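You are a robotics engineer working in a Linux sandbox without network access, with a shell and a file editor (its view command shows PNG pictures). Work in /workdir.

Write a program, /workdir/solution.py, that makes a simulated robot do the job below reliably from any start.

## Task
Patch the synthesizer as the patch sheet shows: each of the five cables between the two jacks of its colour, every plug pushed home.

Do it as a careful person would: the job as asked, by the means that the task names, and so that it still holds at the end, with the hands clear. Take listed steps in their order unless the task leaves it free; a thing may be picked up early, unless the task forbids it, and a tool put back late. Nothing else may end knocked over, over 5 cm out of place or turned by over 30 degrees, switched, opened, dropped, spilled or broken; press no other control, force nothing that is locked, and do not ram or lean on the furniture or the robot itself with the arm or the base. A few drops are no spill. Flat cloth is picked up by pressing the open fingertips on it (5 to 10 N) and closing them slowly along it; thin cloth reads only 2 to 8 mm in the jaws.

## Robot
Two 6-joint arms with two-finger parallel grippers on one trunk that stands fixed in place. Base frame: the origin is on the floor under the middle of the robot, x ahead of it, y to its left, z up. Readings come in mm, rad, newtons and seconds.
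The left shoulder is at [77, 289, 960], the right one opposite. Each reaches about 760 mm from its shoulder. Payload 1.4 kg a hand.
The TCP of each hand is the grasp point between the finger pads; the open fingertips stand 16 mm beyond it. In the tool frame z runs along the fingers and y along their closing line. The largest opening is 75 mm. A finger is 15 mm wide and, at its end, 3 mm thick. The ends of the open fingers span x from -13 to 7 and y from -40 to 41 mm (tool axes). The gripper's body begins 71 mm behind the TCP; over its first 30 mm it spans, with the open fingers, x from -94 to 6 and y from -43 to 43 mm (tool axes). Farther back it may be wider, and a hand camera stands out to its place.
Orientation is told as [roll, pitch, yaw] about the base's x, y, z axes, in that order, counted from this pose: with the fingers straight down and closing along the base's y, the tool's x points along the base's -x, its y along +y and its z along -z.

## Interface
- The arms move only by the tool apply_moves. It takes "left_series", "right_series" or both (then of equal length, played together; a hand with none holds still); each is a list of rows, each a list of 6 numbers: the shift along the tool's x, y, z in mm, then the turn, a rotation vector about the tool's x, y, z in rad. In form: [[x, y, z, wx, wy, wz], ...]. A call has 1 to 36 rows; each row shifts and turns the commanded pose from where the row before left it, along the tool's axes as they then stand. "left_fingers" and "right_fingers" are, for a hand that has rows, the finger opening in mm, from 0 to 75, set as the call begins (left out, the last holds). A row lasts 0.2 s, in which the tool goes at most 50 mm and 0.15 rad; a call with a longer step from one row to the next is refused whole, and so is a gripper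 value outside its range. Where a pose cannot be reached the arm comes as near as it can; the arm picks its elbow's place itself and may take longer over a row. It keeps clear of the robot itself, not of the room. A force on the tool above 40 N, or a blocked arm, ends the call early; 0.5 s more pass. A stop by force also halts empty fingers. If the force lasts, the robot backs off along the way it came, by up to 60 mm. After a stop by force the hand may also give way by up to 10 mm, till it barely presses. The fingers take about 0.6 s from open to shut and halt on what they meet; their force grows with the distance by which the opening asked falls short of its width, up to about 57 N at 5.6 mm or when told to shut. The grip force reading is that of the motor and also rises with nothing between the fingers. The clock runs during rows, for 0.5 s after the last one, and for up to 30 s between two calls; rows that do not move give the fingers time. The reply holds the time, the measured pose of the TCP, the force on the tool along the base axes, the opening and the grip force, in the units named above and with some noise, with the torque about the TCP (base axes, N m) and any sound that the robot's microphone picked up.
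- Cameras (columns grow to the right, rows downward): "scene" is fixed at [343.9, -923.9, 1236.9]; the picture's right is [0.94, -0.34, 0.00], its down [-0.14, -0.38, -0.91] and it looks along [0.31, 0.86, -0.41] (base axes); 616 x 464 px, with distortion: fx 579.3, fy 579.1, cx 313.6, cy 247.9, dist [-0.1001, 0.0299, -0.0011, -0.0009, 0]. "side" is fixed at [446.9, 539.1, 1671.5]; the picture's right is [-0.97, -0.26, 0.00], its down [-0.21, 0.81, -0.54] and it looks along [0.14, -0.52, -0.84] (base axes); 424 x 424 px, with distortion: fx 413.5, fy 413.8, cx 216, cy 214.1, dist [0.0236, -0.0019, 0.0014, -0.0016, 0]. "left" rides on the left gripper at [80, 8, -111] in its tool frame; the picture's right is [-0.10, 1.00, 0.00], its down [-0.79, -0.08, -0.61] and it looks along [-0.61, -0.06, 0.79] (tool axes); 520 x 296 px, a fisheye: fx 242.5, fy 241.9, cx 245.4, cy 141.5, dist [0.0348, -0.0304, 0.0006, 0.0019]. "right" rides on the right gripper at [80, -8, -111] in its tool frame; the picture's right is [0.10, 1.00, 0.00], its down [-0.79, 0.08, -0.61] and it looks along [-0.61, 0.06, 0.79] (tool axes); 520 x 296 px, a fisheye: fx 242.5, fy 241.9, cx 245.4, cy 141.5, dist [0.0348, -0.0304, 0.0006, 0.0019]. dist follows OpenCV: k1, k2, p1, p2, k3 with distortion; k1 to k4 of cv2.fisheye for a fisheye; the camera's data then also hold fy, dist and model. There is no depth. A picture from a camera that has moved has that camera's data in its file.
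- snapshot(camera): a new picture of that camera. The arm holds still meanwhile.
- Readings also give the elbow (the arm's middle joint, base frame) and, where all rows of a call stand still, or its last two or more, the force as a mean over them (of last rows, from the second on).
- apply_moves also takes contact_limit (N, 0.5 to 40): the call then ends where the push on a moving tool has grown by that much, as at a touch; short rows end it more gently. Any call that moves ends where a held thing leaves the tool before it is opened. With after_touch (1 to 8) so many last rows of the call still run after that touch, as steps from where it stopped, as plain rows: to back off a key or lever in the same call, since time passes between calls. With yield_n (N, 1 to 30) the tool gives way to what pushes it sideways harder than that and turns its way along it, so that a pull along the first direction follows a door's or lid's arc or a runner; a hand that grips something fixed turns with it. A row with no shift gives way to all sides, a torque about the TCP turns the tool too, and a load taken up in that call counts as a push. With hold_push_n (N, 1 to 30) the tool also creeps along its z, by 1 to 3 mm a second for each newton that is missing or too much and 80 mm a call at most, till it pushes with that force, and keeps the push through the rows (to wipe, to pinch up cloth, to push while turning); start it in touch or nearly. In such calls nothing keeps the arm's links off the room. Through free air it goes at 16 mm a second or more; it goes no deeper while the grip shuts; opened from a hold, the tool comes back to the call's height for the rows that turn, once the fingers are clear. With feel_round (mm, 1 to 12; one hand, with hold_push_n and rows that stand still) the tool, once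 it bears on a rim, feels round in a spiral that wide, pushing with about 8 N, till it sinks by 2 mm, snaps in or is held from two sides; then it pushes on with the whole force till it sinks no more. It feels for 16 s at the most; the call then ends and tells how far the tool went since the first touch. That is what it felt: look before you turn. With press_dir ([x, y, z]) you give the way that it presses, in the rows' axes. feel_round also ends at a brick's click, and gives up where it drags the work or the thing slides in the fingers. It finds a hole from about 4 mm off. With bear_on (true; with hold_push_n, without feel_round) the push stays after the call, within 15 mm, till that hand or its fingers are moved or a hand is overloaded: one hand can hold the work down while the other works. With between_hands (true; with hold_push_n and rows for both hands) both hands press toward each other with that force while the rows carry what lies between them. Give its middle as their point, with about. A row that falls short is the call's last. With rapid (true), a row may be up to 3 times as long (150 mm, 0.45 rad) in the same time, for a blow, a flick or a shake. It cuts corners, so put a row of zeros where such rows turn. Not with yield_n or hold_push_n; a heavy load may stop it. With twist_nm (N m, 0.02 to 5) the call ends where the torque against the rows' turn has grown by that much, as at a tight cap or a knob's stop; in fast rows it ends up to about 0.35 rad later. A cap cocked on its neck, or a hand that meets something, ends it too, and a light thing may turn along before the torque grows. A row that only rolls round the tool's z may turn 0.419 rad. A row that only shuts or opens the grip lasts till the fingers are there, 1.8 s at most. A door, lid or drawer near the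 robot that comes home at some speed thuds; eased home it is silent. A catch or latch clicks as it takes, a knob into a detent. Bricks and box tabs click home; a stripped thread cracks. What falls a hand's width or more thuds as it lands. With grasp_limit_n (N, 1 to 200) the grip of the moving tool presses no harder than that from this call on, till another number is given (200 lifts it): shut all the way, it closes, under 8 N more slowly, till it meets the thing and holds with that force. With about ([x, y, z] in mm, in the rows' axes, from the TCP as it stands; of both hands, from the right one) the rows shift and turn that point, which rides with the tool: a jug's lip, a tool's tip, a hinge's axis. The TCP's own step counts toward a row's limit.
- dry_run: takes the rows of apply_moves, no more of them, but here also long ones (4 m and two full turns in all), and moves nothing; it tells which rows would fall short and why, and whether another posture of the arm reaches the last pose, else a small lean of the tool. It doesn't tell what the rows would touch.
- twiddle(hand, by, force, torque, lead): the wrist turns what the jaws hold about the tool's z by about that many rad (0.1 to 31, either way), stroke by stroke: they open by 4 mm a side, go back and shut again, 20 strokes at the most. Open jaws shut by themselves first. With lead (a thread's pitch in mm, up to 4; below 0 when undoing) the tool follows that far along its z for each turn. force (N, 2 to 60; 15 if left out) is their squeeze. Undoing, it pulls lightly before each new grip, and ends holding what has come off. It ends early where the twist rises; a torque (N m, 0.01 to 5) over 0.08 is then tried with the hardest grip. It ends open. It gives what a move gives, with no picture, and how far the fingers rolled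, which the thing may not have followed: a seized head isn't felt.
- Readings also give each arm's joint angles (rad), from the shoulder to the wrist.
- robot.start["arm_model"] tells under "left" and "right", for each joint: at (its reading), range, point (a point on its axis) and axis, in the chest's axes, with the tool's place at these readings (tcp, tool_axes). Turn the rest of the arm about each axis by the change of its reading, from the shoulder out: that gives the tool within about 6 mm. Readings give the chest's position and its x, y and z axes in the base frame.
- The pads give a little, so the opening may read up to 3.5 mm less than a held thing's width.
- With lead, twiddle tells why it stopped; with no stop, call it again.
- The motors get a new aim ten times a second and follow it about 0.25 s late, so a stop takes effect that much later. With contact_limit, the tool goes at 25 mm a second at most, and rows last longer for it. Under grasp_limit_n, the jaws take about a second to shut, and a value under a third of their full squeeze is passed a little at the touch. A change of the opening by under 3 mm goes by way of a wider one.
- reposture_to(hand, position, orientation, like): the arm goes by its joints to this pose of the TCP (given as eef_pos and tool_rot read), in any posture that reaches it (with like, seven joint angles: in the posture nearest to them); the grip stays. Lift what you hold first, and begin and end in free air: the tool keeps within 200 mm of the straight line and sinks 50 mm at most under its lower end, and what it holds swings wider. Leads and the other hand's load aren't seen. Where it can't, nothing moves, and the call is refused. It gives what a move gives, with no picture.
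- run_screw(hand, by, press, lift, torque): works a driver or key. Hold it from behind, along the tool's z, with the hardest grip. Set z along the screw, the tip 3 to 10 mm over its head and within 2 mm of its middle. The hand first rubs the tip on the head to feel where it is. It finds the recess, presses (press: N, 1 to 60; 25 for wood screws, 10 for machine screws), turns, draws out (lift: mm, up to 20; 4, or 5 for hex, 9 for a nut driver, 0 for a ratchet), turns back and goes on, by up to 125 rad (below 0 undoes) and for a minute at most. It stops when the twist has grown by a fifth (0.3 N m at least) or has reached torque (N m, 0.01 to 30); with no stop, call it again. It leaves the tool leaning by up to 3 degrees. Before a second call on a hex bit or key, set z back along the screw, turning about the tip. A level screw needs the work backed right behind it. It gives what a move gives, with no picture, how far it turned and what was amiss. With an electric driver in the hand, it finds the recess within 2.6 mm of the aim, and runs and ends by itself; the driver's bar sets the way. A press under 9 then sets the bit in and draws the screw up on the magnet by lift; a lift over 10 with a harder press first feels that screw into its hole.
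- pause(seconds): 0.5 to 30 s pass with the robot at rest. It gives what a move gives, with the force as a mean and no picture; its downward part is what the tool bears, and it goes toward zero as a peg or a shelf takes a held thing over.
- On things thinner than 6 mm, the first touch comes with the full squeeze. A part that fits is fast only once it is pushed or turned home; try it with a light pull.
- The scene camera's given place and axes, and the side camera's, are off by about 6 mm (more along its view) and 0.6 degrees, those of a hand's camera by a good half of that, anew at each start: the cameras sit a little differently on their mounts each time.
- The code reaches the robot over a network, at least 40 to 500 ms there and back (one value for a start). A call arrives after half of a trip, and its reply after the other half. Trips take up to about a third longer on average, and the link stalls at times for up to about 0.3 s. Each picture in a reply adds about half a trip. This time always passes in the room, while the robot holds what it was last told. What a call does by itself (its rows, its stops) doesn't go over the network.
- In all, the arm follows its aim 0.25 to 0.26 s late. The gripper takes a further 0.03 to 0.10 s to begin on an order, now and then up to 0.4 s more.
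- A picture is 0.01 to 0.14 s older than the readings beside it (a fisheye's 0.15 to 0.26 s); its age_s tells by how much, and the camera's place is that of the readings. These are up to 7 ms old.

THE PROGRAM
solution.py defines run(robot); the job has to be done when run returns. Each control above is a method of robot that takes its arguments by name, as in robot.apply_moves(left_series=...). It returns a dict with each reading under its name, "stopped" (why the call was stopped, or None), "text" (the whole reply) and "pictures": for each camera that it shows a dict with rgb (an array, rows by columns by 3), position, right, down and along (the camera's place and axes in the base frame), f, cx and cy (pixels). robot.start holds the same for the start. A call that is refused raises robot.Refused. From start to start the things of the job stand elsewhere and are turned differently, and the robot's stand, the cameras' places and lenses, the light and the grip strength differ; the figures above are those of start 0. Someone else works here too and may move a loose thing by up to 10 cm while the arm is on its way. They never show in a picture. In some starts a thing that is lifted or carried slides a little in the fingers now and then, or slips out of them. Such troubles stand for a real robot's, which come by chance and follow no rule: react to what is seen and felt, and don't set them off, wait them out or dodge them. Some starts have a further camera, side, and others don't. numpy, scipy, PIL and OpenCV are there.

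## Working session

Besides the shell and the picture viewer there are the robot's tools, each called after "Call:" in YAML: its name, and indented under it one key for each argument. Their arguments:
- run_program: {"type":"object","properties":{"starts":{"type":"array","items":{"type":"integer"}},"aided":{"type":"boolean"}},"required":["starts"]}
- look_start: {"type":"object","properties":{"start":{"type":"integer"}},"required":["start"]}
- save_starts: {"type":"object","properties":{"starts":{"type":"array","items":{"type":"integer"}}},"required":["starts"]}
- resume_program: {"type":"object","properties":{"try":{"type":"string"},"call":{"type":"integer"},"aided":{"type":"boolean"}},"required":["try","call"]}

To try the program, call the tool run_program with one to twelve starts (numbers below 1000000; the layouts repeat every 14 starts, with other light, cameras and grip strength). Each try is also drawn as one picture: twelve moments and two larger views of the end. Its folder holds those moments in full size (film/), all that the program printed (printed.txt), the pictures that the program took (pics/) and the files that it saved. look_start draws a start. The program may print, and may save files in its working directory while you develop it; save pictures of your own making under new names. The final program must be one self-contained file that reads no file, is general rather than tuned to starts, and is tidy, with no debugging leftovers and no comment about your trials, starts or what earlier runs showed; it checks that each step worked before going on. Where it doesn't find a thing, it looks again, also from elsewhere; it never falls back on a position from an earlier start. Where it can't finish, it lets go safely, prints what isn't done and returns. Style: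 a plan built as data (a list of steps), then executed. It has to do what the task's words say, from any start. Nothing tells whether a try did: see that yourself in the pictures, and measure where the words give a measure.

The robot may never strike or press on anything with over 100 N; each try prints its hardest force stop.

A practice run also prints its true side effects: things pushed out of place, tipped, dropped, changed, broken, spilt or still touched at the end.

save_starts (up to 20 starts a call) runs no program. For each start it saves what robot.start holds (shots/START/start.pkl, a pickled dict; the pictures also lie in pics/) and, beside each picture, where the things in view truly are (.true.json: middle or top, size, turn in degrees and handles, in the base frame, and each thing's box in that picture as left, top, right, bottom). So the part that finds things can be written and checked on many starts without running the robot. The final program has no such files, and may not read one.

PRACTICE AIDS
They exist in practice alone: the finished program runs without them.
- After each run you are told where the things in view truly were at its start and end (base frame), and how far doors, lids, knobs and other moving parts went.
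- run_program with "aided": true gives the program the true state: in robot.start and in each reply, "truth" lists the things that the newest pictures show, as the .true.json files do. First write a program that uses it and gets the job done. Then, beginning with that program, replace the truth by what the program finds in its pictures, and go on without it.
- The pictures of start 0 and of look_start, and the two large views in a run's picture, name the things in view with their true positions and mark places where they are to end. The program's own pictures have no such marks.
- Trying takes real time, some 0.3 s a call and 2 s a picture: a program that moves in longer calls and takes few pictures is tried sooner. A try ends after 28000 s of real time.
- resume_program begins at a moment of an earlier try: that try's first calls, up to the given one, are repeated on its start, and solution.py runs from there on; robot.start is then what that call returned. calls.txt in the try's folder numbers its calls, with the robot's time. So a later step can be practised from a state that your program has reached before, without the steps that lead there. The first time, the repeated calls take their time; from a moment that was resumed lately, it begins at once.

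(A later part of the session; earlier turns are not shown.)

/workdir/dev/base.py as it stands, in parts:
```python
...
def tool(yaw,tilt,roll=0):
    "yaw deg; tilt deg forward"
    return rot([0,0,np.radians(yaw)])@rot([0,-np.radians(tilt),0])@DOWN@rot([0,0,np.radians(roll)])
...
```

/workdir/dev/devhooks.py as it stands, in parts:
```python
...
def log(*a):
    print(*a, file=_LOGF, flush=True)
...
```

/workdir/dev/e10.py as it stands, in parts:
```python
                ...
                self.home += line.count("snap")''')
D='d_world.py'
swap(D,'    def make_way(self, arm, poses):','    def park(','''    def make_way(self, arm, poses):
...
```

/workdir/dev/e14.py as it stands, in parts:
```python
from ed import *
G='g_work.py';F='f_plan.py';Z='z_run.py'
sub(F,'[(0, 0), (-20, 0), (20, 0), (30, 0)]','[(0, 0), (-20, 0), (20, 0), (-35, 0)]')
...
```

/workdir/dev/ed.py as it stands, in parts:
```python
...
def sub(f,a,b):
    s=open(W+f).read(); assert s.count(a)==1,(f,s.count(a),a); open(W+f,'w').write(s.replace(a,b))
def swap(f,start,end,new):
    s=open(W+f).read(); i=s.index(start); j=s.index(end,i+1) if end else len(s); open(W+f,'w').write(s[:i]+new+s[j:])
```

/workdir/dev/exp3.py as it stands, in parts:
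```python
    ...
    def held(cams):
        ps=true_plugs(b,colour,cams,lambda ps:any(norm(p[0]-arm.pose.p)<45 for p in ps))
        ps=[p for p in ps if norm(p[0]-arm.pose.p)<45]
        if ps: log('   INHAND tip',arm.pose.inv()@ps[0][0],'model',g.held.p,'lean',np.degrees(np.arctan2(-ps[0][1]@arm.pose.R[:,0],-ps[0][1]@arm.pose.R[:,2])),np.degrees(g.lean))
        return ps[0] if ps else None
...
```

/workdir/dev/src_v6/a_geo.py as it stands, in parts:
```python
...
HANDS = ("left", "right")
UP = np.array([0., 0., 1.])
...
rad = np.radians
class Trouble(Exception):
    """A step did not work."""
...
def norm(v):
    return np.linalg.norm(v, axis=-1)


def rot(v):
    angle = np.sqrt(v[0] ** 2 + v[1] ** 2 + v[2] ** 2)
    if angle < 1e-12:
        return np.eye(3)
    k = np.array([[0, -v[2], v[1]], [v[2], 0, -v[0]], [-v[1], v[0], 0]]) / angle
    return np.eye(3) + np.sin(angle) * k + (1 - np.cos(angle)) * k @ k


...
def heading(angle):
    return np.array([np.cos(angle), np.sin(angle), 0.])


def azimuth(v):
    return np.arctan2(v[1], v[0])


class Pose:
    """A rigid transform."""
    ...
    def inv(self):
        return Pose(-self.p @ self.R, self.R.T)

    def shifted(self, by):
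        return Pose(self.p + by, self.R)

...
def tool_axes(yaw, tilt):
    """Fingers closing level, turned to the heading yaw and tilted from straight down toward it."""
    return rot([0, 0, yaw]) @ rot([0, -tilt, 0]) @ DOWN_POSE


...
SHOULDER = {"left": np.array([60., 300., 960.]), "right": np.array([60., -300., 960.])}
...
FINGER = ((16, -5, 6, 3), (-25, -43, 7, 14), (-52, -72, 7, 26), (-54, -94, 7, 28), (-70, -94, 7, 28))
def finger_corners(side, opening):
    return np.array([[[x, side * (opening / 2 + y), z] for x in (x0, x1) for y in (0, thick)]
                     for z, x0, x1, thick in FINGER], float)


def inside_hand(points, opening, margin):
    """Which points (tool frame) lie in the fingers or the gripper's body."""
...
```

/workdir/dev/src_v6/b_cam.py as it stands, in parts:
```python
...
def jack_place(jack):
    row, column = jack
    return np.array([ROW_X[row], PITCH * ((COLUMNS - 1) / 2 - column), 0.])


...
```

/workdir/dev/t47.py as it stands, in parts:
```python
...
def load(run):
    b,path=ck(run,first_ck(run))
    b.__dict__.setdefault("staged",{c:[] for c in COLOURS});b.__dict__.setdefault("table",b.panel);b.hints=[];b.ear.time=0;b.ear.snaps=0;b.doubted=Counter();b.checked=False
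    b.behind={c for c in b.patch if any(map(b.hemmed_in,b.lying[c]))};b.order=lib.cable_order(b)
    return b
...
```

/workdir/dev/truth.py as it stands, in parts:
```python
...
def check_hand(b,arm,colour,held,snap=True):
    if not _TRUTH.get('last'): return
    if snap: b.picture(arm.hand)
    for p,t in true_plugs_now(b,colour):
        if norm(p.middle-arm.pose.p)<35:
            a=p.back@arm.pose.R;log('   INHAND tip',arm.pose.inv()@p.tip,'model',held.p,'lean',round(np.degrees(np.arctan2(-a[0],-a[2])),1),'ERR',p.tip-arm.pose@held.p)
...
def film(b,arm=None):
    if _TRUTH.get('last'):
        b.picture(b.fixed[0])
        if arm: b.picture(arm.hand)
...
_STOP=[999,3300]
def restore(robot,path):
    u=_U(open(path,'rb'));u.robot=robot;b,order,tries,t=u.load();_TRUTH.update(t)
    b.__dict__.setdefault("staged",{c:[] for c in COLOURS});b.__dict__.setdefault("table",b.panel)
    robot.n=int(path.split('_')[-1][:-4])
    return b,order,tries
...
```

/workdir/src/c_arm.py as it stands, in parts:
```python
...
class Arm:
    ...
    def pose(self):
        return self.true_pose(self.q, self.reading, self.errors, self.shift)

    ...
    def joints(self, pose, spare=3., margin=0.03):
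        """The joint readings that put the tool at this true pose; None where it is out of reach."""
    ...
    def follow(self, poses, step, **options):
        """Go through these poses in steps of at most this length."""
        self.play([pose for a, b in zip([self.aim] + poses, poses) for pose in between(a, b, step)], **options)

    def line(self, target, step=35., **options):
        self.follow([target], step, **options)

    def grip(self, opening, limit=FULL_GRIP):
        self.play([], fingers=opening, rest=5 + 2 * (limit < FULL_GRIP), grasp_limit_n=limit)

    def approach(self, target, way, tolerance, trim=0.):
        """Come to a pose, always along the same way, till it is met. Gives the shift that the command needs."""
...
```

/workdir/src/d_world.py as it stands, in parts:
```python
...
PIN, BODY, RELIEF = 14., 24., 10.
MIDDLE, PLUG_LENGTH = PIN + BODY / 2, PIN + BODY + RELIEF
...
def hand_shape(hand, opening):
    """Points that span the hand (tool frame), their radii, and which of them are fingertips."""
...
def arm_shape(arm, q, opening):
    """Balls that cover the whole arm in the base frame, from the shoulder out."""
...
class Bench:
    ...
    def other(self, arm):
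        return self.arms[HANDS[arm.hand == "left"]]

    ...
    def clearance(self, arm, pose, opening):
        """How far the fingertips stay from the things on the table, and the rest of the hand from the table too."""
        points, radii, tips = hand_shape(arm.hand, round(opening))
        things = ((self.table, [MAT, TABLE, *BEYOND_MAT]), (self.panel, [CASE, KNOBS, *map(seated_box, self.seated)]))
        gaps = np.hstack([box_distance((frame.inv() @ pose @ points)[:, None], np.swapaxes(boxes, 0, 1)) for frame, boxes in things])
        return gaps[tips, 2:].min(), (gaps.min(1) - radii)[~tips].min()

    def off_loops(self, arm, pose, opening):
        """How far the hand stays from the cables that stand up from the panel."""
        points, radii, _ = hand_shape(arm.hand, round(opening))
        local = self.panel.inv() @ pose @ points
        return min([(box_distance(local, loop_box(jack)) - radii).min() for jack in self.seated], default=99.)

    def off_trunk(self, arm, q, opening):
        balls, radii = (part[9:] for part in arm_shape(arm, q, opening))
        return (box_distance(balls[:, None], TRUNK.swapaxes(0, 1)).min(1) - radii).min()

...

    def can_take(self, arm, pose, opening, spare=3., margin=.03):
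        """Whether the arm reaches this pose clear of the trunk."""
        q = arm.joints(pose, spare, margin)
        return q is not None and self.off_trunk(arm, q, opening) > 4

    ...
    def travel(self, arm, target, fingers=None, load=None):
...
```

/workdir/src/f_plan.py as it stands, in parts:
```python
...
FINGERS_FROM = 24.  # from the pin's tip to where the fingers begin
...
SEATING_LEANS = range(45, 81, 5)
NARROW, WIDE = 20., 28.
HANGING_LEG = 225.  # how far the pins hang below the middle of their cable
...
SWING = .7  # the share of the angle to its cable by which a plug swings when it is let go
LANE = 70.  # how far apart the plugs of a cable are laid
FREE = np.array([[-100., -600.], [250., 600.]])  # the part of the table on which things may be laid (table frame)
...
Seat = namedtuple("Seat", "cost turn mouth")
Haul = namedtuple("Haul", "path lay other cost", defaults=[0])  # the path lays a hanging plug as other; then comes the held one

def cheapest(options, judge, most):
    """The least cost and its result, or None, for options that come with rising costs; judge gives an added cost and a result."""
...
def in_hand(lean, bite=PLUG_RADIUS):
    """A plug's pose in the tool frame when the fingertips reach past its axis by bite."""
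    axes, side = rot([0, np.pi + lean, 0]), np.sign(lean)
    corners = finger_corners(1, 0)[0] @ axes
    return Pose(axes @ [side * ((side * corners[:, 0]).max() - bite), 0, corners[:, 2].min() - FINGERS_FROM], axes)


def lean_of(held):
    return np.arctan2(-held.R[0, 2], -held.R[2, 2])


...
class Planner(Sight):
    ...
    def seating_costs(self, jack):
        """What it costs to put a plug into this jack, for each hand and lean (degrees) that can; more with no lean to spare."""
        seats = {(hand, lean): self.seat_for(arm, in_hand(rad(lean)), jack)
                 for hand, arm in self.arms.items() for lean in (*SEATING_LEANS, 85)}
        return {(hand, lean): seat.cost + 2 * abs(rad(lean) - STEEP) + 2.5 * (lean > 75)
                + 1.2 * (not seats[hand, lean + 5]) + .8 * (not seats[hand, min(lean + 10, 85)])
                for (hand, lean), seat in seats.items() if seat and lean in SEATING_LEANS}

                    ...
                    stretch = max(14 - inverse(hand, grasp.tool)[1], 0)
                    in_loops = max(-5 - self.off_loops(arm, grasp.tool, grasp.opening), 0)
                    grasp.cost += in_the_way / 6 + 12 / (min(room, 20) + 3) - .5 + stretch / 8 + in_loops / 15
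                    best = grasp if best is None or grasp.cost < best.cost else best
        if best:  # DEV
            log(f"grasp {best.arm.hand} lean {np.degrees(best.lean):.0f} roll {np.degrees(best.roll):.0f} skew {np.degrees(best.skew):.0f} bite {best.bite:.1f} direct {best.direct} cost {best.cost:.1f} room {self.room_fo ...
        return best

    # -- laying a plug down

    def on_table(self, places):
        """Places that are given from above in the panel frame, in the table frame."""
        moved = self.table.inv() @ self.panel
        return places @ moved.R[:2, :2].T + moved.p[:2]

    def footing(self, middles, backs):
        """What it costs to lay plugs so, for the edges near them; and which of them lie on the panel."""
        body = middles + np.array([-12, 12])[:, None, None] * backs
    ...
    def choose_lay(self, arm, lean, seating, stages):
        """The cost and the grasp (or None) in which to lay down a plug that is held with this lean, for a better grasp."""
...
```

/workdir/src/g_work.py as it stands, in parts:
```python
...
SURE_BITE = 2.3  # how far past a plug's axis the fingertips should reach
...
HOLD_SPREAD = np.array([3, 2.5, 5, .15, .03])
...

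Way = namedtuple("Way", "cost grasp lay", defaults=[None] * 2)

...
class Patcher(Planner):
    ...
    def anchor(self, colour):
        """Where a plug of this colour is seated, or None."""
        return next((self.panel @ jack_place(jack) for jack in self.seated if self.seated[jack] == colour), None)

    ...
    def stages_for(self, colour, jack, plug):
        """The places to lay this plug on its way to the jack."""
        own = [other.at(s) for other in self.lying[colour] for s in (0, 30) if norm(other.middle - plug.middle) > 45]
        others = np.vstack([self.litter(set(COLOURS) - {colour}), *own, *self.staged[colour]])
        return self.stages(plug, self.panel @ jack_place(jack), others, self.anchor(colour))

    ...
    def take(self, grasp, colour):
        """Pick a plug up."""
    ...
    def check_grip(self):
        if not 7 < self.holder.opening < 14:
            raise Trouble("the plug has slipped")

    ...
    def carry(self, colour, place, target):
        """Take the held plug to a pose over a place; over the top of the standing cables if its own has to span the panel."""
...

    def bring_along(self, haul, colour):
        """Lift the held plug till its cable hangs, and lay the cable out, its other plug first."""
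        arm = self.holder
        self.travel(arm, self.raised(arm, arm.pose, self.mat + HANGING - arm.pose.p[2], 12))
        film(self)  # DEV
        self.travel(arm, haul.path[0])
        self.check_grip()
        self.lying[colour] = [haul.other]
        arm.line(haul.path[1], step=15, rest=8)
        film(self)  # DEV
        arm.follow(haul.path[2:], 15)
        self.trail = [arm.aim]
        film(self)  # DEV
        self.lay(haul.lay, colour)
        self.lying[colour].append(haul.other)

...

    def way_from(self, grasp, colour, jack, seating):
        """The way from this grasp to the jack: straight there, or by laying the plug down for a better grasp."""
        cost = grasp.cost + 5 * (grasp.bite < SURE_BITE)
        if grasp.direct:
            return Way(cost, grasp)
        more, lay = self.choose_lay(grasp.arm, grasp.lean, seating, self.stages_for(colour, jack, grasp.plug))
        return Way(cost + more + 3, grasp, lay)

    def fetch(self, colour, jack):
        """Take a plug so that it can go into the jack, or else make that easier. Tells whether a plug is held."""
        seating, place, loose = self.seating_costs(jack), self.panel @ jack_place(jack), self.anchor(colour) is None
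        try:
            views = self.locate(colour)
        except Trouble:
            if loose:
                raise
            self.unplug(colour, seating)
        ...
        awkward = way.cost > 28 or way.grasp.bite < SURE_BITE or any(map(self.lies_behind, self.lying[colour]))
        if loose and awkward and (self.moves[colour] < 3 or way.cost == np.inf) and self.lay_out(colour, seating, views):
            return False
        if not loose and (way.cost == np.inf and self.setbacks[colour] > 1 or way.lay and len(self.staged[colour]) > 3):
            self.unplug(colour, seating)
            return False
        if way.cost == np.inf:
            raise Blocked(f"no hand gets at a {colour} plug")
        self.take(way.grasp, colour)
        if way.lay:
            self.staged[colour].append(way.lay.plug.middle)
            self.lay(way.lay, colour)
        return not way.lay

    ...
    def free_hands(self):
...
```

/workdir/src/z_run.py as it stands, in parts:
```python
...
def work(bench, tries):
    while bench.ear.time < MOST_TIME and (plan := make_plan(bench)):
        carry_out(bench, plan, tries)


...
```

```bash
cd /workdir && cat > dev/_e.py <<'EOF'
from ed import *
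sub('f_plan.py','''Haul = namedtuple(''','''Relay = namedtuple("Relay", "plug held helper")  # a plug in the air, its new hold, and the other hand's pose in its frame
Haul = namedtuple(''')
sub('f_plan.py','''def lean_of(held):''','''def pin_hold(lean, turn):
    """The pose, in a plug's frame, of a hand that holds its pin with this lean, turned so far round it."""
    axes = rot([0, 0, turn]) @ rot([0, np.pi + lean, 0]).T
    return Pose([0, 0, 9] - axes @ [-2, 0, 10], axes)


def swing(held, wanted):
    """The poses, in a plug's frame, through which an open hand goes from one hold to another."""
    leans = np.linspace(lean_of(held), lean_of(wanted), 5)[1:-1]
    return [held.inv(), *(in_hand(lean, 4).inv() for lean in leans), wanted.inv()]


def hands_apart(hand, pose, other_pose):
    """How far two open hands stay from each other, their fingertips aside."""
    (mine, r, tips), (theirs, s, _) = (hand_shape(name, NARROW) for name in (hand, HANDS[hand == "left"]))
    gaps = cdist(pose @ mine, other_pose @ theirs) - r[:, None] - s
    return gaps[~(tips[:, None] & tips)].min()


def lean_of(held):''')
sub('f_plan.py','''    # -- laying a plug down
''','''    # -- a new grip in the air

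    def free_in_air(self, arm, pose):
        """The joint angles for this pose, if the arm takes it at ease and the hand is well clear; or None."""
        q = arm.joints(pose, 15, .12)
        if (q is None or min(self.clearance(arm, pose, WIDE)) < 25 or self.off_loops(arm, pose, WIDE) < 5
                or self.off_trunk(arm, q, WIDE) < 15):
            return None
        return q

    def choose_relay(self, arm, held, wanted, start, goal, tail):
        """The cost and the way (or None) for the other hand to hold a plug by its pin while this one changes its hold.

        The plug is on its way from start to goal, and its cable leads to tail.
        """
        helper, tools, options = self.other(arm), swing(held, wanted), []
        holds = [pin_hold(*rad(angles)) for angles in itertools.product((-90, -112, -135), range(0, 360, 30))]
        holds = [hold for hold in holds if min(hands_apart(arm.hand, tool, hold) for tool in tools) > 28]
        places = self.panel @ np.array(list(itertools.product(range(-180, 21, 40), range(-280, 281, 40), (40, 90, 140, 190))))
        for place in places[(norm(places - tail) < 300) & (norm(places - SHOULDER[helper.hand]) < 680)]:
            outward, detour = azimuth(place - SHOULDER[arm.hand]), norm(place - start) + norm(place - goal)
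            for yaw, tilt, roll in itertools.product(rad(range(-60, 61, 30)), rad((15, 40, 65, 90)), rad(range(-90, 91, 45))):
                options.append((detour / 150 + (abs(yaw) + abs(roll)) / 2, (place, outward + yaw, tilt, roll)))

        def judge(option):
            place, yaw, tilt, roll = option
            plug = Pose(place, tool_axes(yaw, tilt) @ rot([0, 0, roll])) @ tools[2].inv()
            cable, best = np.linspace(plug @ [0, 0, PLUG_LENGTH + 25], tail, 20), None
            if norm(cable[0] - tail) > 250 or any(self.free_in_air(arm, plug @ tool) is None for tool in tools[::4]):
                return None
            for hold in holds:
                qs = [self.free_in_air(helper, plug @ hold @ Pose([0, 0, -back])) for back in (0, STAND_OFF)]
                if all(q is not None for q in qs) and all(self.links_apart(helper, qs[0], arm.joints(plug @ tool)) > 10 for tool in tools[::4]):
                    fouled = sum(inside_hand((plug @ tool).inv() @ cable, 0, 12).sum() for tool in (*tools[::4], hold))
                    cost = fouled / 2 + norm(qs[0][3:]) / 2
                    best = min(best or (np.inf,), (cost, Relay(plug, wanted, hold)), key=lambda found: found[0])
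            return best

        cost, relay = cheapest(sorted(options, key=lambda option: option[0]), judge, 6000)
        if relay: log("relay", arm.hand, "at", self.panel.inv() @ relay.plug.p, "back", relay.plug.R[:, 2] @ self.panel.R, f"to {np.degrees(lean_of(wanted)):.0f} helper lean {np.degrees(lean_of(relay.helper.inv())):.0f} q", *[np.degrees(a.joints(relay.plug @ t)).round() for a, t in ((arm, tools[0]), (arm, tools[-1]), (helper, relay.helper))], f"cost {cost:.1f} of {len(holds)}")  # DEV
        return cost, relay

    # -- laying a plug down
''')
sub('f_plan.py','LANE = 70.','STAND_OFF = 55.  # from where a hand looks at the pin that it is to hold\nLANE = 70.')
sub('d_world.py','''    def can_take(self''','''    def links_apart(self, arm, q, other_q):
        """How far each arm's links stay from the other arm in these postures."""
        (mine, r), (theirs, s) = arm_shape(arm, q, 20), arm_shape(self.other(arm), other_q, 20)
        return (cdist(mine, theirs) - r[:, None] - s - 20)[(r > 30)[:, None] | (s > 30)].min()

    def can_take(self''')
EOF
cd dev && python _e.py && cat > t71.py <<'EOF'
from t47 import *
lib.log=lambda *a: print('    ',*a) if a[0]=='relay' else None
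def case(b,hand,lean,start,jack,anchor,seated):
    b.seated={j:'red' for j in seated+([anchor] if anchor else [])}
    seating=b.seating_costs(jack);own={k:v for k,v in seating.items() if k[0]==hand}
    want=min(own,key=own.get)[1] if own else 60
    start=b.panel@np.array(start,float);tail=b.panel@(jack_place(anchor)+[0,0,60]) if anchor else start+[0,0,40]
    t=time.time();print(hand,lean,jack,anchor,sorted(own))
    c,r=b.choose_relay(b.arms[hand],in_hand(rad(lean)),in_hand(rad(want)),start,b.panel@jack_place(jack),tail);print('     time',round(time.time()-t,1),c)
R=[('OUT',4),('OUT',3),('IN',4),('IN',3)];Pp=[('IN',5),('OUT',2)];Y=[('OUT',0),('IN',0)]
b=load('017_start22')
case(b,'left',110,[-53,218,-45],('OUT',0),None,R+Pp)
case(b,'left',120,[-53,262,-45],('IN',0),('OUT',0),R+Pp)
case(b,'left',130,[-53,313,-45],('OUT',1),None,R+Pp+Y)
case(b,'left',140,[-53,330,-45],('IN',2),('OUT',1),R+Pp+Y)
b=load('017_start26')
case(b,'right',120,[-53,-218,-45],('OUT',4),None,[])
case(b,'right',130,[-53,-313,-45],('IN',4),None,R[:1])
case(b,'right',140,[-53,-340,-45],('OUT',3),('IN',4),R[:1])
case(b,'right',120,[-53,-262,-45],('IN',3),('OUT',4),R[1:3])
case(b,'right',120,[-23,-300,-45],('IN',5),None,R)
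case(b,'right',120,[-23,-250,-45],('OUT',2),('IN',5),R)
b=load('017_start14')
case(b,'right',100,[34,-450,-45],('IN',5),None,R)
case(b,'right',90,[-12,-350,-45],('OUT',2),('IN',5),R)
case(b,'left',90,[20,250,-45],('IN',2),('OUT',1),R+Pp+Y)
EOF
timeout 550 python t71.py 2>&1 | cut -c1-230
```

```text
left 110 ('OUT', 0) None [('left', 45), ('left', 50), ('left', 55), ('left', 60), ('left', 65), ('left', 70), ('left', 75), ('left', 80)]
     time 3.5 inf
left 120 ('IN', 0) ('OUT', 0) [('left', 45), ('left', 50), ('left', 55), ('left', 60), ('left', 65), ('left', 70), ('left', 75), ('left', 80)]
     time 3.9 inf
left 130 ('OUT', 1) None [('left', 45), ('left', 50), ('left', 55), ('left', 60), ('left', 65), ('left', 70), ('left', 75), ('left', 80)]
     time 0.6 inf
left 140 ('IN', 2) ('OUT', 1) [('left', 45), ('left', 50), ('left', 55), ('left', 60), ('left', 65), ('left', 70), ('left', 75), ('left', 80)]
     time 3.0 inf
right 120 ('OUT', 4) None [('right', 45), ('right', 50), ('right', 55), ('right', 60), ('right', 65), ('right', 70), ('right', 75), ('right', 80)]
     relay right at [-57.   71.8  84.9] back [ 0.3 -1.   0. ] to 60 helper lean -112 q [ 25.   9. 163. -64.   1.  78.] [  5.  36. 107.  26.  67.  24.] [-33.  47. 124. -68. -66. 101.] cost 7.2 of 9
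     time 3.4 7.230492784085418
right 130 ('IN', 4) None [('right', 45), ('right', 50), ('right', 55), ('right', 60), ('right', 65), ('right', 70), ('right', 75), ('right', 80)]
     time 0.6 inf
right 140 ('OUT', 3) ('IN', 4) [('right', 45), ('right', 50), ('right', 55), ('right', 60), ('right', 65), ('right', 70), ('right', 75), ('right', 80)]
     time 2.9 inf
right 120 ('IN', 3) ('OUT', 4) [('right', 45), ('right', 50), ('right', 55), ('right', 60), ('right', 65), ('right', 70), ('right', 75), ('right', 80)]
     time 3.3 inf
right 120 ('IN', 5) None [('right', 45), ('right', 50), ('right', 55), ('right', 60), ('right', 65), ('right', 70), ('right', 75), ('right', 80)]
     time 0.6 inf
right 120 ('OUT', 2) ('IN', 5) [('right', 45), ('right', 50), ('right', 55), ('right', 60), ('right', 65), ('right', 70), ('right', 75), ('right', 80)]
     time 3.0 inf
right 100 ('IN', 5) None [('right', 45), ('right', 50), ('right', 55), ('right', 60), ('right', 65), ('right', 70), ('right', 75), ('right', 80)]
     relay right at [-164.3 -261.8   72.5] back [ 0.8 -0.5  0.2] to 60 helper lean -135 q [ -1.   0. 128.  25.   2.  24.] [-8. 37. 85. 72. 18.  8.] [-61.  63.  96. -64. -12. 108.] cost 6.1 of 17
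     time 0.6 6.143757375572185
right 90 ('OUT', 2) ('IN', 5) [('right', 45), ('right', 50), ('right', 55), ('right', 60), ('right', 65), ('right', 70), ('right', 75), ('right', 80)]
     time 5.9 inf
left 90 ('IN', 2) ('OUT', 1) [('left', 45), ('left', 50), ('left', 55), ('left', 60), ('left', 65), ('left', 70), ('left', 75), ('left', 80)]
     time 6.8 inf
```

```bash
cd /workdir/dev && cat > t72.py <<'EOF'
from t47 import *
lib.log=lambda *a:None
rng=np.random.default_rng(0)
def case(b,hand,lean,anchor,seated,want=60):
    b.seated={j:'red' for j in seated+[anchor]};arm=b.arms[hand];helper=b.other(arm)
    tools=swing(in_hand(rad(lean)),in_hand(rad(want)));tail=b.panel@(jack_place(anchor)+[0,0,60])
    L=(90,110,135,157,180,-157,-135,-112,-90);T=range(0,360,30)
    holds={(l,t):pin_hold(rad(l),rad(t)) for l in L for t in T}
    apart={k:min(hands_apart(hand,tool,h) for tool in tools) for k,h in holds.items()}
    cnt=Counter();n=0;why=Counter();ex={}
    for i in range(12000):
        place=b.panel@rng.uniform([-260,-250,20],[40,250,280])
        out=azimuth(place-SHOULDER[hand]);yaw,tilt,roll=rng.uniform([-1.3,0,-1.7],[1.3,2,1.7])
        plug=Pose(place,tool_axes(out+yaw,tilt)@rot([0,0,roll]))@tools[2].inv()
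        if norm(plug@[0,0,73]-tail)>250 or any(b.free_in_air(arm,plug@t) is None for t in tools[::4]): continue
        n+=1
        for k,h in holds.items():
            if apart[k]<15: continue
            q=b.free_in_air(helper,plug@h)
            if q is None or b.free_in_air(helper,plug@h@Pose([0,0,-55])) is None: continue
            if all(b.links_apart(helper,q,arm.joints(plug@t))>10 for t in tools[::4]): cnt[k]+=1;ex.setdefault(k,[]).append(np.r_[b.panel.inv()@place,np.degrees([yaw,tilt,roll])])
    print(hand,lean,anchor,n)
    print('     '+''.join(f'{t:9d}' for t in T))
    for l in L: print(f'{l:5d}'+''.join(f'{cnt[l,t]:5d}/{apart[l,t]:3.0f}' for t in T))
    for k,_ in cnt.most_common(3): print(k,np.percentile(ex[k],[10,50,90],axis=0).T.round().astype(int).tolist())
R=[('OUT',4),('OUT',3),('IN',4),('IN',3)];Pp=[('IN',5),('OUT',2)];Y=[('OUT',0),('IN',0)]
case(load('017_start22'),'left',120,('OUT',0),R+Pp)
case(load('017_start26'),'right',120,('OUT',4),R[1:3])
case(load('017_start14'),'right',100,('IN',5),R)
EOF
timeout 550 python t72.py 2>&1 | cut -c1-230
```

```text
left 120 ('OUT', 0) 597
             0       30       60       90      120      150      180      210      240      270      300      330
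   90    0/-53    0/ -8    0/  1   19/ 18    2/ 28    1/ 30    0/ 35    0/ 30    0/ 28    0/ 18    0/  1    0/ -8
  110    0/-58    0/  2    0/  7   21/ 18    6/ 28    0/ 28    0/ 33    0/ 28    0/ 28    0/ 18    0/  7    0/  2
  135    0/-31    0/  5    0/  6   31/ 22   16/ 26    5/ 28    2/ 33    0/ 28    0/ 26    1/ 22    0/  6    0/  5
  157    0/-25    0/  3    0/  7   21/ 21   15/ 24    8/ 28    2/ 32    0/ 28    0/ 24    0/ 21    0/  7    0/ -6
  180    0/ -4    0/  6    0/ 14    9/ 18   12/ 22    0/ 13    0/-15    0/ 14    0/ 21    0/ 22    0/  5    0/ -1
 -157    0/  9    0/ -4    1/ 20    0/ 18    0/ 12    0/ 12    0/-16    0/  7    0/ 16    0/ 20    0/  6    0/  4
 -135    1/ 35    0/ 28    0/ 19    1/ 18    0/  6    0/-12    0/-30    0/  1    0/  8    0/ 18    1/ 20    4/ 28
 -112    0/ 36    0/ 31    0/ 27    1/ 20    0/  4    0/ -2    0/-37    0/ -3    0/  9    0/ 20    0/ 27    0/ 31
  -90    0/ 36    0/ 31    0/ 29    0/ 24    0/  5    0/ -2    0/-67    0/  5    0/  5    1/ 24    0/ 29    0/ 31
(135, 90) [[-156, -59, -18], [-67, -16, 85], [199, 224, 270], [-33, -8, 19], [35, 58, 82], [-95, -78, -52]]
(157, 90) [[-202, -92, 22], [-86, -7, 110], [195, 238, 276], [-28, -11, 17], [37, 51, 87], [-95, -85, -65]]
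(110, 90) [[-202, -96, -18], [-60, -10, 148], [166, 217, 261], [-43, -23, 20], [32, 51, 72], [-80, -52, -25]]
right 120 ('OUT', 4) 716
             0       30       60       90      120      150      180      210      240      270      300      330
   90    0/-53    0/ -8    0/  1    0/ 18    0/ 28    0/ 30    0/ 35    0/ 30   23/ 28  102/ 18    0/  1    0/ -8
  110    0/-58    0/  2    0/  7    0/ 18    0/ 28    0/ 28    0/ 33    3/ 28   22/ 28   75/ 18    0/  7    0/  2
  135    0/-31    0/  5    0/  6    1/ 22    0/ 26    0/ 28    1/ 33    8/ 28   26/ 26   73/ 22    0/  6    0/  5
  157    0/-25    0/ -6    0/  7    2/ 21    0/ 24    0/ 28    3/ 32   13/ 28   29/ 24   60/ 21    0/  7    0/  3
  180    0/ -4    0/ -1    0/  5    0/ 22    0/ 21    0/ 14    0/-15    0/ 13   23/ 22   26/ 18    0/ 14    0/  6
 -157    0/  9    0/  4    0/  6    4/ 20    0/ 16    0/  7    0/-16    0/ 12    0/ 12    0/ 18    1/ 20    0/ -4
 -135    1/ 35    2/ 28    6/ 20    5/ 18    0/  8    0/  1    0/-30    0/-12    0/  6    1/ 18    0/ 19    0/ 28
 -112    0/ 36    1/ 31    3/ 27    5/ 20    0/  9    0/ -3    0/-37    0/ -2    0/  4    0/ 20    0/ 27    0/ 31
  -90    0/ 36    0/ 31    0/ 29    2/ 24    0/  5    0/  5    0/-67    0/ -2    0/  5    0/ 24    0/ 29    0/ 31
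(90, 270) [[-212, -132, -27], [-119, 42, 147], [106, 170, 234], [-16, 19, 56], [22, 43, 59], [-4, 19, 70]]
(110, 270) [[-211, -112, -8], [-68, 42, 153], [118, 173, 242], [-20, 17, 42], [19, 44, 65], [15, 56, 85]]
(135, 270) [[-182, -87, 20], [-57, 43, 136], [126, 201, 253], [-22, 8, 33], [15, 46, 73], [44, 70, 89]]
right 100 ('IN', 5) 1279
             0       30       60       90      120      150      180      210      240      270      300      330
   90    0/-60    0/ -6    0/  1    0/ 24    0/ 34    0/ 36    1/ 42   12/ 36   71/ 34  211/ 24    0/  1    0/ -6
  110    0/-34    0/  3    0/  8    0/ 30    0/ 35    0/ 35    0/ 40    9/ 35   76/ 35  216/ 30    0/  8    0/  3
  135    0/-31    0/  5    0/  5    0/ 28    0/ 33    0/ 33    3/ 38   17/ 33   69/ 33  165/ 28    0/  5    0/  5
  157    0/ -6    0/  5    9/ 19    0/ 31    0/ 32    0/ 33    8/ 38   21/ 33   58/ 32  101/ 31  141/ 19    0/ 12
  180    0/  9    0/ -0    3/ 28    0/ 33    0/ 32    0/ 34    9/ 30   18/ 34   26/ 32   29/ 33   27/ 28    0/  7
 -157    9/ 40    5/ 34    4/ 33    2/ 32    0/ 30    3/ 30    0/-17   15/ 30    3/ 30    0/ 32    0/ 33    1/ 33
 -135    3/ 41    5/ 36    1/ 34    3/ 31    1/ 23    0/ 12    0/-25    0/  9    3/ 23    0/ 31    0/ 34    0/ 36
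 -112    0/ 41    1/ 36    2/ 35    2/ 26    0/ 15    0/  9    0/-32    0/  4    0/ 15    0/ 26    0/ 35    0/ 36
  -90    0/ 42    0/ 36    1/ 35    4/ 24    0/  5    0/  5    0/-34    0/ -0    0/  5    0/ 24    0/ 35    0/ 36
(110, 270) [[-232, -165, -90], [-204, -80, 32], [118, 186, 245], [-25, 10, 43], [30, 55, 75], [27, 54, 86]]
(90, 270) [[-240, -169, -84], [-210, -85, 23], [122, 183, 242], [-25, 15, 48], [25, 53, 73], [-1, 35, 75]]
(135, 270) [[-218, -143, -51], [-195, -69, 36], [121, 204, 254], [-24, 8, 38], [38, 58, 81], [48, 74, 91]]
```

```bash
cd /workdir && cat > dev/_e.py <<'EOF'
from ed import *
sub('f_plan.py','''    """A plug's pose in the tool frame when the fingertips reach past its axis by bite."""
    axes, side = rot([0, np.pi + lean, 0]), np.sign(lean)
    corners = finger_corners(1, 0)[0] @ axes
    return Pose(axes @ [side * ((side * corners[:, 0]).max() - bite), 0, corners[:, 2].min() - FINGERS_FROM], axes)
''','''    """A plug's pose in the tool frame when the fingertips reach past its axis by bite.

    A hold that is too flat for a jack leaves room for the other hand at the pin.
    """
    axes, side = rot([0, np.pi + lean, 0]), np.sign(lean)
    corners = finger_corners(1, 0)[0] @ axes
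    begin = FINGERS_FROM + (5 + bite * np.tan(lean - np.pi / 2) if lean > rad(88) else 0)
    return Pose(axes @ [side * ((side * corners[:, 0]).max() - bite), 0, corners[:, 2].min() - begin], axes)
''')
EOF
cd dev && python _e.py && cat > t73.py <<'EOF'
from t47 import *
def dense(op):
    lv,bk,fr,th=np.array(FINGER[::-1],float).T;out=[]
    for z in np.r_[16:-30:-1.5,-30:-70:-4]:
        x0,x1,t=(np.interp(z,lv,a) for a in (bk,fr,th))
        for x in np.linspace(x0,x1,int((x1-x0)/(1.5 if z>-30 else 5))+2):
            for y in (0,t/2,t): out+=[[x,op/2+y,z],[x,-op/2-y,z]]
    return np.array(out)
def gap(a,oa,b,ob): return KDTree(a@dense(oa)).query(b@dense(ob))[0].min()
def cover(h):
    s=np.arange(-5,30,.25);p=h.inv()@np.c_[0*s,0*s,s];m=inside_hand(p+[0,1,0],0,0);return s[m].min(),s[m].max()
for L1 in (90,120,140):
  tools=swing(in_hand(rad(L1)),in_hand(rad(60)))
  print('L1',L1)
  for l in (105,120,135,150):
    row=[]
    for t in (90,105,120,135):
        h=pin_hold(rad(l),rad(t))
        row.append(f'{t}: {gap(tools[0],10.5,h,18):4.1f} {min(gap(x,20,h,4) for x in tools):4.1f} {min(hands_apart("left",x,h) for x in tools):3.0f}')
    print(l,cover(h),' | '.join(row))
EOF
python t73.py
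```

```text
L1 90
105 (np.float64(0.75), np.float64(16.0)) 90:  4.2  0.8  28 | 105:  6.6  1.1  36 | 120:  7.7  1.5  38 | 135:  8.3  2.3  39
120 (np.float64(-0.5), np.float64(15.25)) 90:  9.5  5.5  28 | 105: 10.7  5.5  37 | 120: 11.3  5.7  38 | 135: 11.7  6.0  39
135 (np.float64(-2.75), np.float64(15.25)) 90: 13.5  9.1  32 | 105: 13.4  9.1  39 | 120: 13.3  9.1  39 | 135: 13.3  9.0  39
150 (np.float64(-5.0), np.float64(15.5)) 90: 13.7 11.0  37 | 105: 13.1 11.0  38 | 120: 12.9 10.6  38 | 135: 13.0 10.2  38
L1 120
105 (np.float64(0.75), np.float64(16.0)) 90:  0.4  0.3  21 | 105:  1.0  1.1  27 | 120:  2.8  1.6  27 | 135:  5.3  2.3  27
120 (np.float64(-0.5), np.float64(15.25)) 90:  1.0  3.0  24 | 105:  3.4  5.5  26 | 120:  5.5  5.8  26 | 135:  6.4  6.2  26
135 (np.float64(-2.75), np.float64(15.25)) 90:  4.0  7.4  24 | 105:  5.4  9.1  26 | 120:  5.6  9.1  26 | 135:  6.5  9.1  26
150 (np.float64(-5.0), np.float64(15.5)) 90:  5.8 10.1  22 | 105:  5.7 10.8  26 | 120:  5.7 10.7  26 | 135:  6.8 10.3  26
L1 140
105 (np.float64(0.75), np.float64(16.0)) 90:  0.3  0.3   5 | 105:  0.3  0.2  14 | 120:  0.4  1.5  17 | 135:  0.6  2.2  17
120 (np.float64(-0.5), np.float64(15.25)) 90:  0.0  0.5  10 | 105:  0.3  2.4  13 | 120:  0.5  5.2  16 | 135:  0.5  6.0  18
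135 (np.float64(-2.75), np.float64(15.25)) 90:  0.3  1.5  11 | 105:  0.2  4.9  12 | 120:  0.7  6.6  15 | 135:  0.7  7.7  16
150 (np.float64(-5.0), np.float64(15.5)) 90:  0.4  4.6  14 | 105:  0.3  6.0  12 | 120:  0.7  5.8  11 | 135:  0.7  6.6  10
```

```bash
cd /workdir && cat > dev/_e.py <<'EOF'
from ed import *
swap('f_plan.py','def pin_hold(','def swing(','''def pin_hold(lean, turn):
    """The pose, in a plug's frame, of a hand that holds its pin with this lean, turned so far round it."""
    axes = rot([0, 0, turn]) @ rot([0, np.pi + lean, 0]).T
    inner_corner = finger_corners(1, 0)[0].min(0)
    return Pose(4 * heading(turn) + (PIN + .5) * UP - axes @ inner_corner, axes)


''')
swap('f_plan.py','def hands_apart(','def lean_of(','''def hands_clash(hand, pose, opening, other_pose, other_opening):
    """Whether the two hands get in each other's way so."""
    (mine, r, tips), (theirs, s, _) = (hand_shape(name, NARROW) for name in (hand, HANDS[hand == "left"]))
    gaps = cdist(pose @ mine, other_pose @ theirs) - r[:, None] - s
    hands = ((pose, opening), (other_pose, other_opening))
    for (first, width), (second, other_width) in (hands, hands[::-1]):
        edges = np.concatenate([np.linspace(*finger_corners(side, width)[:2], 20) for side in (-1, 1)])
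        if inside_hand(second.inv() @ first @ edges, other_width, 2.5).any():
            return True
    return gaps[~(tips[:, None] & tips)].min() < 14


''')
swap('f_plan.py','    def choose_relay(','        def judge(option):\n            place, yaw','''    def choose_relay(self, arm, held, wanted, start, goal, tail):
        """The cost and the way (or None) for the other hand to hold a plug by its pin while this one changes its hold.

        The plug is on its way from start to goal, and its cable leads to tail.
        """
        helper, tools, options = self.other(arm), swing(held, wanted), []
        holds = [pin_hold(*rad(angles)) for angles in itertools.product((120, 135, 150, 165), range(90, 271, 15))]
        holds = [hold for hold in holds if not hands_clash(arm.hand, tools[0], 11, hold, AJAR)
                 and not any(hands_clash(arm.hand, tool, NARROW, hold, 3) for tool in tools)]
        places = self.panel @ np.array(list(itertools.product(range(-220, 21, 40), range(-280, 281, 40), range(120, 281, 40))))
        side = 1 if arm.hand == "right" else -1
        for place in places[(norm(places - tail) < 300) & (norm(places - SHOULDER[helper.hand]) < 680)] if holds else ():
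            outward, detour = azimuth(place - SHOULDER[arm.hand]), norm(place - start) + norm(place - goal)
            for yaw, tilt, roll in itertools.product(rad(range(-30, 46, 15)), rad((30, 50, 70)), rad((40, 65, 90))):
                options.append((detour / 150 + abs(yaw) / 2, (place, outward + side * yaw, tilt, side * roll)))

''')
sub('f_plan.py','NARROW, WIDE = 20., 28.','AJAR, NARROW, WIDE = 17., 20., 28.')
sub('f_plan.py','from where a hand looks at the pin that it is to hold','from where a hand comes to the pin that it is to hold')
sub('f_plan.py','helper lean {np.degrees(lean_of(relay.helper.inv())):.0f} q"','helper lean {np.degrees(np.arccos(-relay.helper.R[2, 2])):.0f} turn {np.degrees(azimuth(relay.helper.R[:, 2])):.0f} q"')
EOF
cd dev && python _e.py && timeout 550 python t71.py 2>&1 | cut -c1-230 | sed "s/\[('.*//"
```

```text
left 110 ('OUT', 0) None 
     relay left at [-133.     7.4  114.8] back [0.1 1.  0. ] to 60 helper lean 135 turn 90 q [ 11.  -2. 164. -52. -39. -65.] [ 14.  37. 100.  63. -70.  16.] [56. 37. 83.  9.  2. 31.] cost 4.2 of 52
     time 9.9 4.236200411077404
left 120 ('IN', 0) ('OUT', 0) 
     relay left at [-172.9   44.5  112.3] back [0.1 1.  0. ] to 60 helper lean 150 turn 90 q [ 12. -20. 157. -14. -18. -54.] [ 21.  35.  94.  69. -53.   4.] [ 57.  42.  91. -22.   8.  47.] cost 4.4 of 50
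     time 6.4 4.422452141347686
left 130 ('OUT', 1) None 
     time 0.5 inf
left 140 ('IN', 2) ('OUT', 1) 
     relay left at [-88.7 -33.3 237.6] back [ 0.   1.  -0.1] to 60 helper lean 120 turn 165 q [-35. -32. 151. -12.  40. -89.] [  6.  11. 111.  35. -73. -33.] [ 34.  44.  92. -55.  72. 107.] cost 6.4 of 4
     time 6.5 6.422969514896788
right 120 ('OUT', 4) None 
     relay right at [-44.  -52.6 101. ] back [-0.2 -0.9  0.3] to 60 helper lean 135 turn -90 q [ 24.   5. 143. -33. -37.  69.] [ -2.  21. 107.  21.  35.  48.] [-34.  59.  66.  -7. -53. -23.] cost 3.3 of 50
     time 0.7 3.3352583320314837
right 130 ('IN', 4) None 
     relay right at [-111.8  -57.6  116.8] back [-0.5 -0.8 -0. ] to 60 helper lean 150 turn -90 q [ 26.   0. 162. -49. -53. 102.] [-19.  16. 146. -42.  59.  74.] [-45.  59.  51.  22. -38.   2.] cost 3.9 of 31
     time 0.6 3.8906013312882823
right 140 ('OUT', 3) ('IN', 4) 
     relay right at [-88.6  33.3 157.6] back [ 0.  -1.  -0.1] to 60 helper lean 120 turn -165 q [ 35. -16. 164. -42. -40.  91.] [ -5.  20. 120.  17.  73.  37.] [ -34.   58.   87.  -60.  -71. -103.] cost 6.3 of 4
     time 6.4 6.277203481524397
right 120 ('IN', 3) ('OUT', 4) 
     relay right at [-144.6  -48.6  101. ] back [ 0.4 -0.9  0.3] to 60 helper lean 135 turn -90 q [ -8.  -6. 156. -36.  27.  38.] [ -9.  37.  80.  71.  42. -11.] [-55.  46.  95. -34.   4. -44.] cost 4.2 of 50
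     time 2.8 4.198589367572411
right 120 ('IN', 5) None 
     time 0.8 inf
right 120 ('OUT', 2) ('IN', 5) 
     relay right at [-80.8  70.7 112.3] back [-0.3 -1.   0. ] to 60 helper lean 150 turn -90 q [ 43. -14. 150.  -2. -42. 105.] [  3.   4. 141.  -3.  46.  68.] [-38.  29. 112. -19. -41. -25.] cost 4.3 of 50
     time 2.4 4.277736577430681
right 100 ('IN', 5) None 
     relay right at [-142.5 -252.3   98.6] back [ 0.4 -0.8  0.4] to 60 helper lean 120 turn -90 q [ -1. -23. 162. -22.  -3.  48.] [-18.   3. 129.  22.  37.  24.] [-48.  67.  43.  16. -48. -11.] cost 4.5 of 52
     time 0.8 4.514432751963013
right 90 ('OUT', 2) ('IN', 5) 
     relay right at [-186.7  -92.9   96.9] back [ 0.5 -0.7  0.5] to 60 helper lean 120 turn -90 q [ 34. -19. 157. -16. -18.  60.] [ 15.  -7. 140.   5.  23.  46.] [-39.  29. 115. -22. -46. -12.] cost 4.9 of 52
     time 9.9 4.8795588049181475
left 90 ('IN', 2) ('OUT', 1) 
     relay left at [-146.3   92.8   96.9] back [0.5 0.7 0.5] to 60 helper lean 120 turn 90 q [-29.  -6. 149. -18.  13. -64.] [-14.   4. 130.   7. -24. -51.] [ 36.  32. 108. -18.  48.   3.] cost 3.9 of 52
     time 1.9 3.9076075835303112
```

```bash
cd /workdir && cat > dev/_e.py <<'EOF'
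from ed import *
swap('f_plan.py','    def choose_relay(','        cost, relay = cheapest','''    def choose_relay(self, arm, held, seating, start, goal, anchor):
        """The cost and the way (or None) for the other hand to hold a plug by its pin while this one takes a better hold.

        The plug is on its way from start to goal; anchor is where its other end is seated.
        """
        leans = {lean: cost for (hand, lean), cost in seating.items() if hand == arm.hand}
        if not leans or lean_of(held) < 0:
            return np.inf, None
        helper, side, wanted = self.other(arm), 1 if arm.hand == "right" else -1, in_hand(rad(min(leans, key=leans.get)))
        tools, options = swing(held, wanted), []
        holds = [pin_hold(rad(lean), -side * rad(turn)) for turn in range(90, 181, 15) for lean in (135, 150, 120)]
        holds = [hold for hold in holds if not hands_clash(arm.hand, tools[0], 11, hold, AJAR)
                 and not any(hands_clash(arm.hand, tool, NARROW, hold, 3) for tool in tools)]
        tail, most = (start + 40 * UP, 370) if anchor is None else (anchor + 60 * UP, 250)
        places = self.panel @ np.array(list(itertools.product(range(-220, 21, 40), range(-280, 281, 40), range(120, 281, 40))))
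        for place in places[(norm(places - tail) < most + 50) & (norm(places - SHOULDER[helper.hand]) < 680)] if holds else ():
            outward, detour = azimuth(place - SHOULDER[arm.hand]), norm(place - start) + norm(place - goal)
            for yaw, tilt, roll in itertools.product(rad(range(-30, 46, 15)), rad((30, 50, 70)), rad((40, 65, 90))):
                options.append((detour / 150 + abs(yaw) / 2, (place, outward + side * yaw, tilt, side * roll)))

        def judge(option):
            place, yaw, tilt, roll = option
            plug = Pose(place, tool_axes(yaw, tilt) @ rot([0, 0, roll])) @ tools[2].inv()
            cable, ends = np.linspace(plug @ [0, 0, PLUG_LENGTH + 25], tail, 20), [plug @ tools[0], plug @ tools[-1]]
            if norm(cable[0] - tail) > most or not all(self.free_in_air(arm, tool) for tool in ends):
                return None
            for rank, hold in enumerate(plug @ hold for hold in holds):
                if (self.free_in_air(helper, hold) and self.free_in_air(helper, hold @ STAND_OFF)
                        and all(self.links_apart(helper, helper.joints(hold), arm.joints(tool)) > 10 for tool in ends)):
                    fouled = sum(inside_hand(tool.inv() @ cable, 0, 12).sum() for tool in (*ends, hold))
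                    return fouled / 2 + rank / 10 + max(norm(cable[0] - tail) - 230, 0) / 50, Relay(plug, wanted, holds[rank])
            return None

''')
swap('f_plan.py','    def free_in_air(','    def choose_relay(','''    def free_in_air(self, arm, pose):
        """Whether the arm takes this pose at ease, with the hand well clear of everything."""
        return (self.can_take(arm, pose, WIDE, 15, .12) and min(self.clearance(arm, pose, WIDE)) > 25
                and self.off_loops(arm, pose, WIDE) > 5)

''')
sub('f_plan.py','STAND_OFF = 55.  #','STAND_OFF = Pose([0, 0, -55])  #')
sub('g_work.py','Way = namedtuple("Way", "cost grasp lay", defaults=[None] * 2)','Way = namedtuple("Way", "cost grasp relay lay", defaults=[None] * 3)')
swap('g_work.py','    def way_from(self','    def fetch(self','''    def way_from(self, grasp, colour, jack, seating):
        """The best way from this grasp to the jack: straight, by a new hold in the air, or by laying the plug down."""
        cost, place = grasp.cost + 5 * (grasp.bite < SURE_BITE), self.panel @ jack_place(jack)
        if grasp.direct:
            return Way(cost, grasp)
        more, relay = self.choose_relay(grasp.arm, grasp.held, seating, grasp.point, place, self.anchor(colour))
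        if relay and self.setbacks[colour] % 4 < 3:
            return Way(cost + more - 2, grasp, relay=relay)
        more, lay = self.choose_lay(grasp.arm, grasp.lean, seating, self.stages_for(colour, jack, grasp.plug))
        return Way(cost + more + 3, grasp, lay=lay)

''')
sub('g_work.py','''        self.take(way.grasp, colour)
        if way.lay:''','''        self.take(way.grasp, colour)
        if way.relay:
            self.change_hold(way.relay, colour)
        elif way.lay:''')
sub('g_work.py','''    def bring_along(self''','''    def take_pin(self, helper, pinch, back):
        """Close the other hand on the pin of the held plug, drawing back along it while the jaws meet the body."""
        for step in (0, 3.5, 7, 10):
            helper.approach(pinch.shifted(-step * back), -pinch.R[:, 2], 1.5)
            helper.grip(0)
            log("PIN", step, helper.opening)  # DEV
            if helper.opening < 6:
                break
            helper.grip(AJAR)
        if not .7 < helper.opening < 6:
            raise Trouble("the other hand does not get hold of the pin")

    def change_hold(self, relay, colour):
        """Take a new hold of the plug in the air, while the other hand has its pin."""
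        arm, helper, hold = self.holder, self.other(self.holder), relay.helper
        self.carry(colour, relay.plug.p, relay.plug @ self.held.inv())
        plug = arm.pose @ self.held
        self.travel(helper, plug @ hold @ STAND_OFF, fingers=AJAR)
        try:
            self.take_pin(helper, plug @ hold, plug.R[:, 2])
            film(self, helper); check_hand(self, arm, colour, self.held)  # DEV
            tools, self.holder = swing(self.held, relay.held), helper
            arm.grip(NARROW)
            plug = Pose(helper.pose @ hold.inv().p, helper.pose.R @ hold.R.T)
            arm.follow([plug @ tool for tool in tools[1:-1]], 10)
            for deeper in (0, 5):
                arm.approach(plug @ tools[-1] @ Pose([0, 0, deeper]), -plug.R[:, 0], 1.5)
                film(self, helper)  # DEV
                arm.grip(0)
                if 7 < arm.opening < 14:
                    self.holder, self.held, self.spread, self.trail = arm, relay.held, HOLD_SPREAD, [arm.aim]
                    break
                arm.grip(NARROW)
        finally:
            idle = self.other(self.holder)
            idle.grip(NARROW)
            idle.line(idle.pose @ STAND_OFF, step=12)
        check_hand(self, arm, colour, self.held)  # DEV
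        self.check_grip()

    def bring_along(self''')
EOF
cd dev && python _e.py && cat > exp9.py <<'EOF'

def run(robot):
    b,order,tries=restore(robot,'/workdir/runs/020_start54/ck_60.pkl')
    _STOP[0]=sum(tries.values())+4;_STOP[1]=9999
    try: work(b,tries)
    except Done: pass
    b.free_hands()
EOF
cd .. && python dev/build.py dev/exp9.py && grep -n "CHECKPOINT" -A1 runs/020_start54/log.txt | head -8
```

```text
77:CHECKPOINT 60 0
78-========= the purple cable out from behind the synthesizer
--
81:CHECKPOINT 60 1
82-========= a green plug into OUT jack 5
--
210:CHECKPOINT 150 2
211-========= a blue plug into IN jack 5
```

Call:
resume_program:
  try: "020_start54"
  call: 60
  aided: true

```text
start 54: the program ran to its end; ended at 547 s after 252 calls; force stops 0; side effects: none; picture: runs/023_start54/film.png
truly, at the start (base frame, mm): red patch cable middle [269.0, 182.0, 746.0]; red patch plug middle [176.0, 121.0, 750.0], turned -45.0 degrees; red patch plug middle [207.0, 90.0, 750.0], turned -45.0 degrees; yellow patch cable middle [336.0, 115.0, 746.0]; yellow patch plug middle [244.0, 54.0, 750.0], turned -45.0 degrees; yellow patch plug middle [275.0, 23.0, 750.0], turned -45.0 degrees; green patch cable middle [675.0, -224.0, 746.0]; green patch plug middle [583.0, -286.0, 750.0], turned -45.0 degrees; green patch plug middle [614.0, -317.0, 750.0], turned -45.0 degrees; blue patch cable middle [742.0, -291.0, 746.0]; blue patch plug middle [650.0, -353.0, 750.0], turned -45.0 degrees; blue patch plug middle [681.0, -384.0, 750.0], turned -45.0 degrees; purple patch cable middle [578.0, 59.0, 746.0]; purple patch plug middle [639.0, -34.0, 750.0], turned 45.0 degrees; purple patch plug middle [671.0, -3.0, 750.0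], turned 45.0 degrees; desk synthesizer middle [468.0, -93.0, 777.0], turned -45.0 degrees
truly, at the end (base frame, mm): red patch cable middle [269.0, 182.0, 746.0]; red patch plug middle [176.0, 121.0, 750.0], turned -45.0 degrees; red patch plug middle [207.0, 90.0, 750.0], turned -45.0 degrees; yellow patch cable middle [336.0, 115.0, 746.0]; yellow patch plug middle [244.0, 54.0, 750.0], turned -45.0 degrees; yellow patch plug middle [275.0, 23.0, 750.0], turned -45.0 degrees; green patch cable middle [513.0, -176.0, 889.0]; green patch plug middle [517.0, -145.0, 806.0], turned -40.0 degrees; green patch plug middle [450.0, -144.0, 807.0], turned 12.0 degrees; blue patch cable middle [531.0, -140.0, 888.0]; blue patch plug middle [484.0, -177.0, 806.0], turned -34.0 degrees; blue patch plug middle [483.0, -111.0, 806.0], turned -41.0 degrees; purple patch cable middle [578.0, 59.0, 746.0]; purple patch plug middle [639.0, -34.0, 750.0], turned 45.0 degrees; purple patch plug middle [670.0, -3.0, 750.0], turned 45.0 degrees; teal band t-shirt middle [448.0, 478.0, 771.0], its own corners (two of the hem, then the upper outer ends) [[391.0, 423.0, 737.0], [435.0, 481.0, 737.0], [546.0, 447.0, 736.0], [350.0, 499.0, 736.0]], the middle of its top edge [515.0, 528.0, 740.0], 19% lying open
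```

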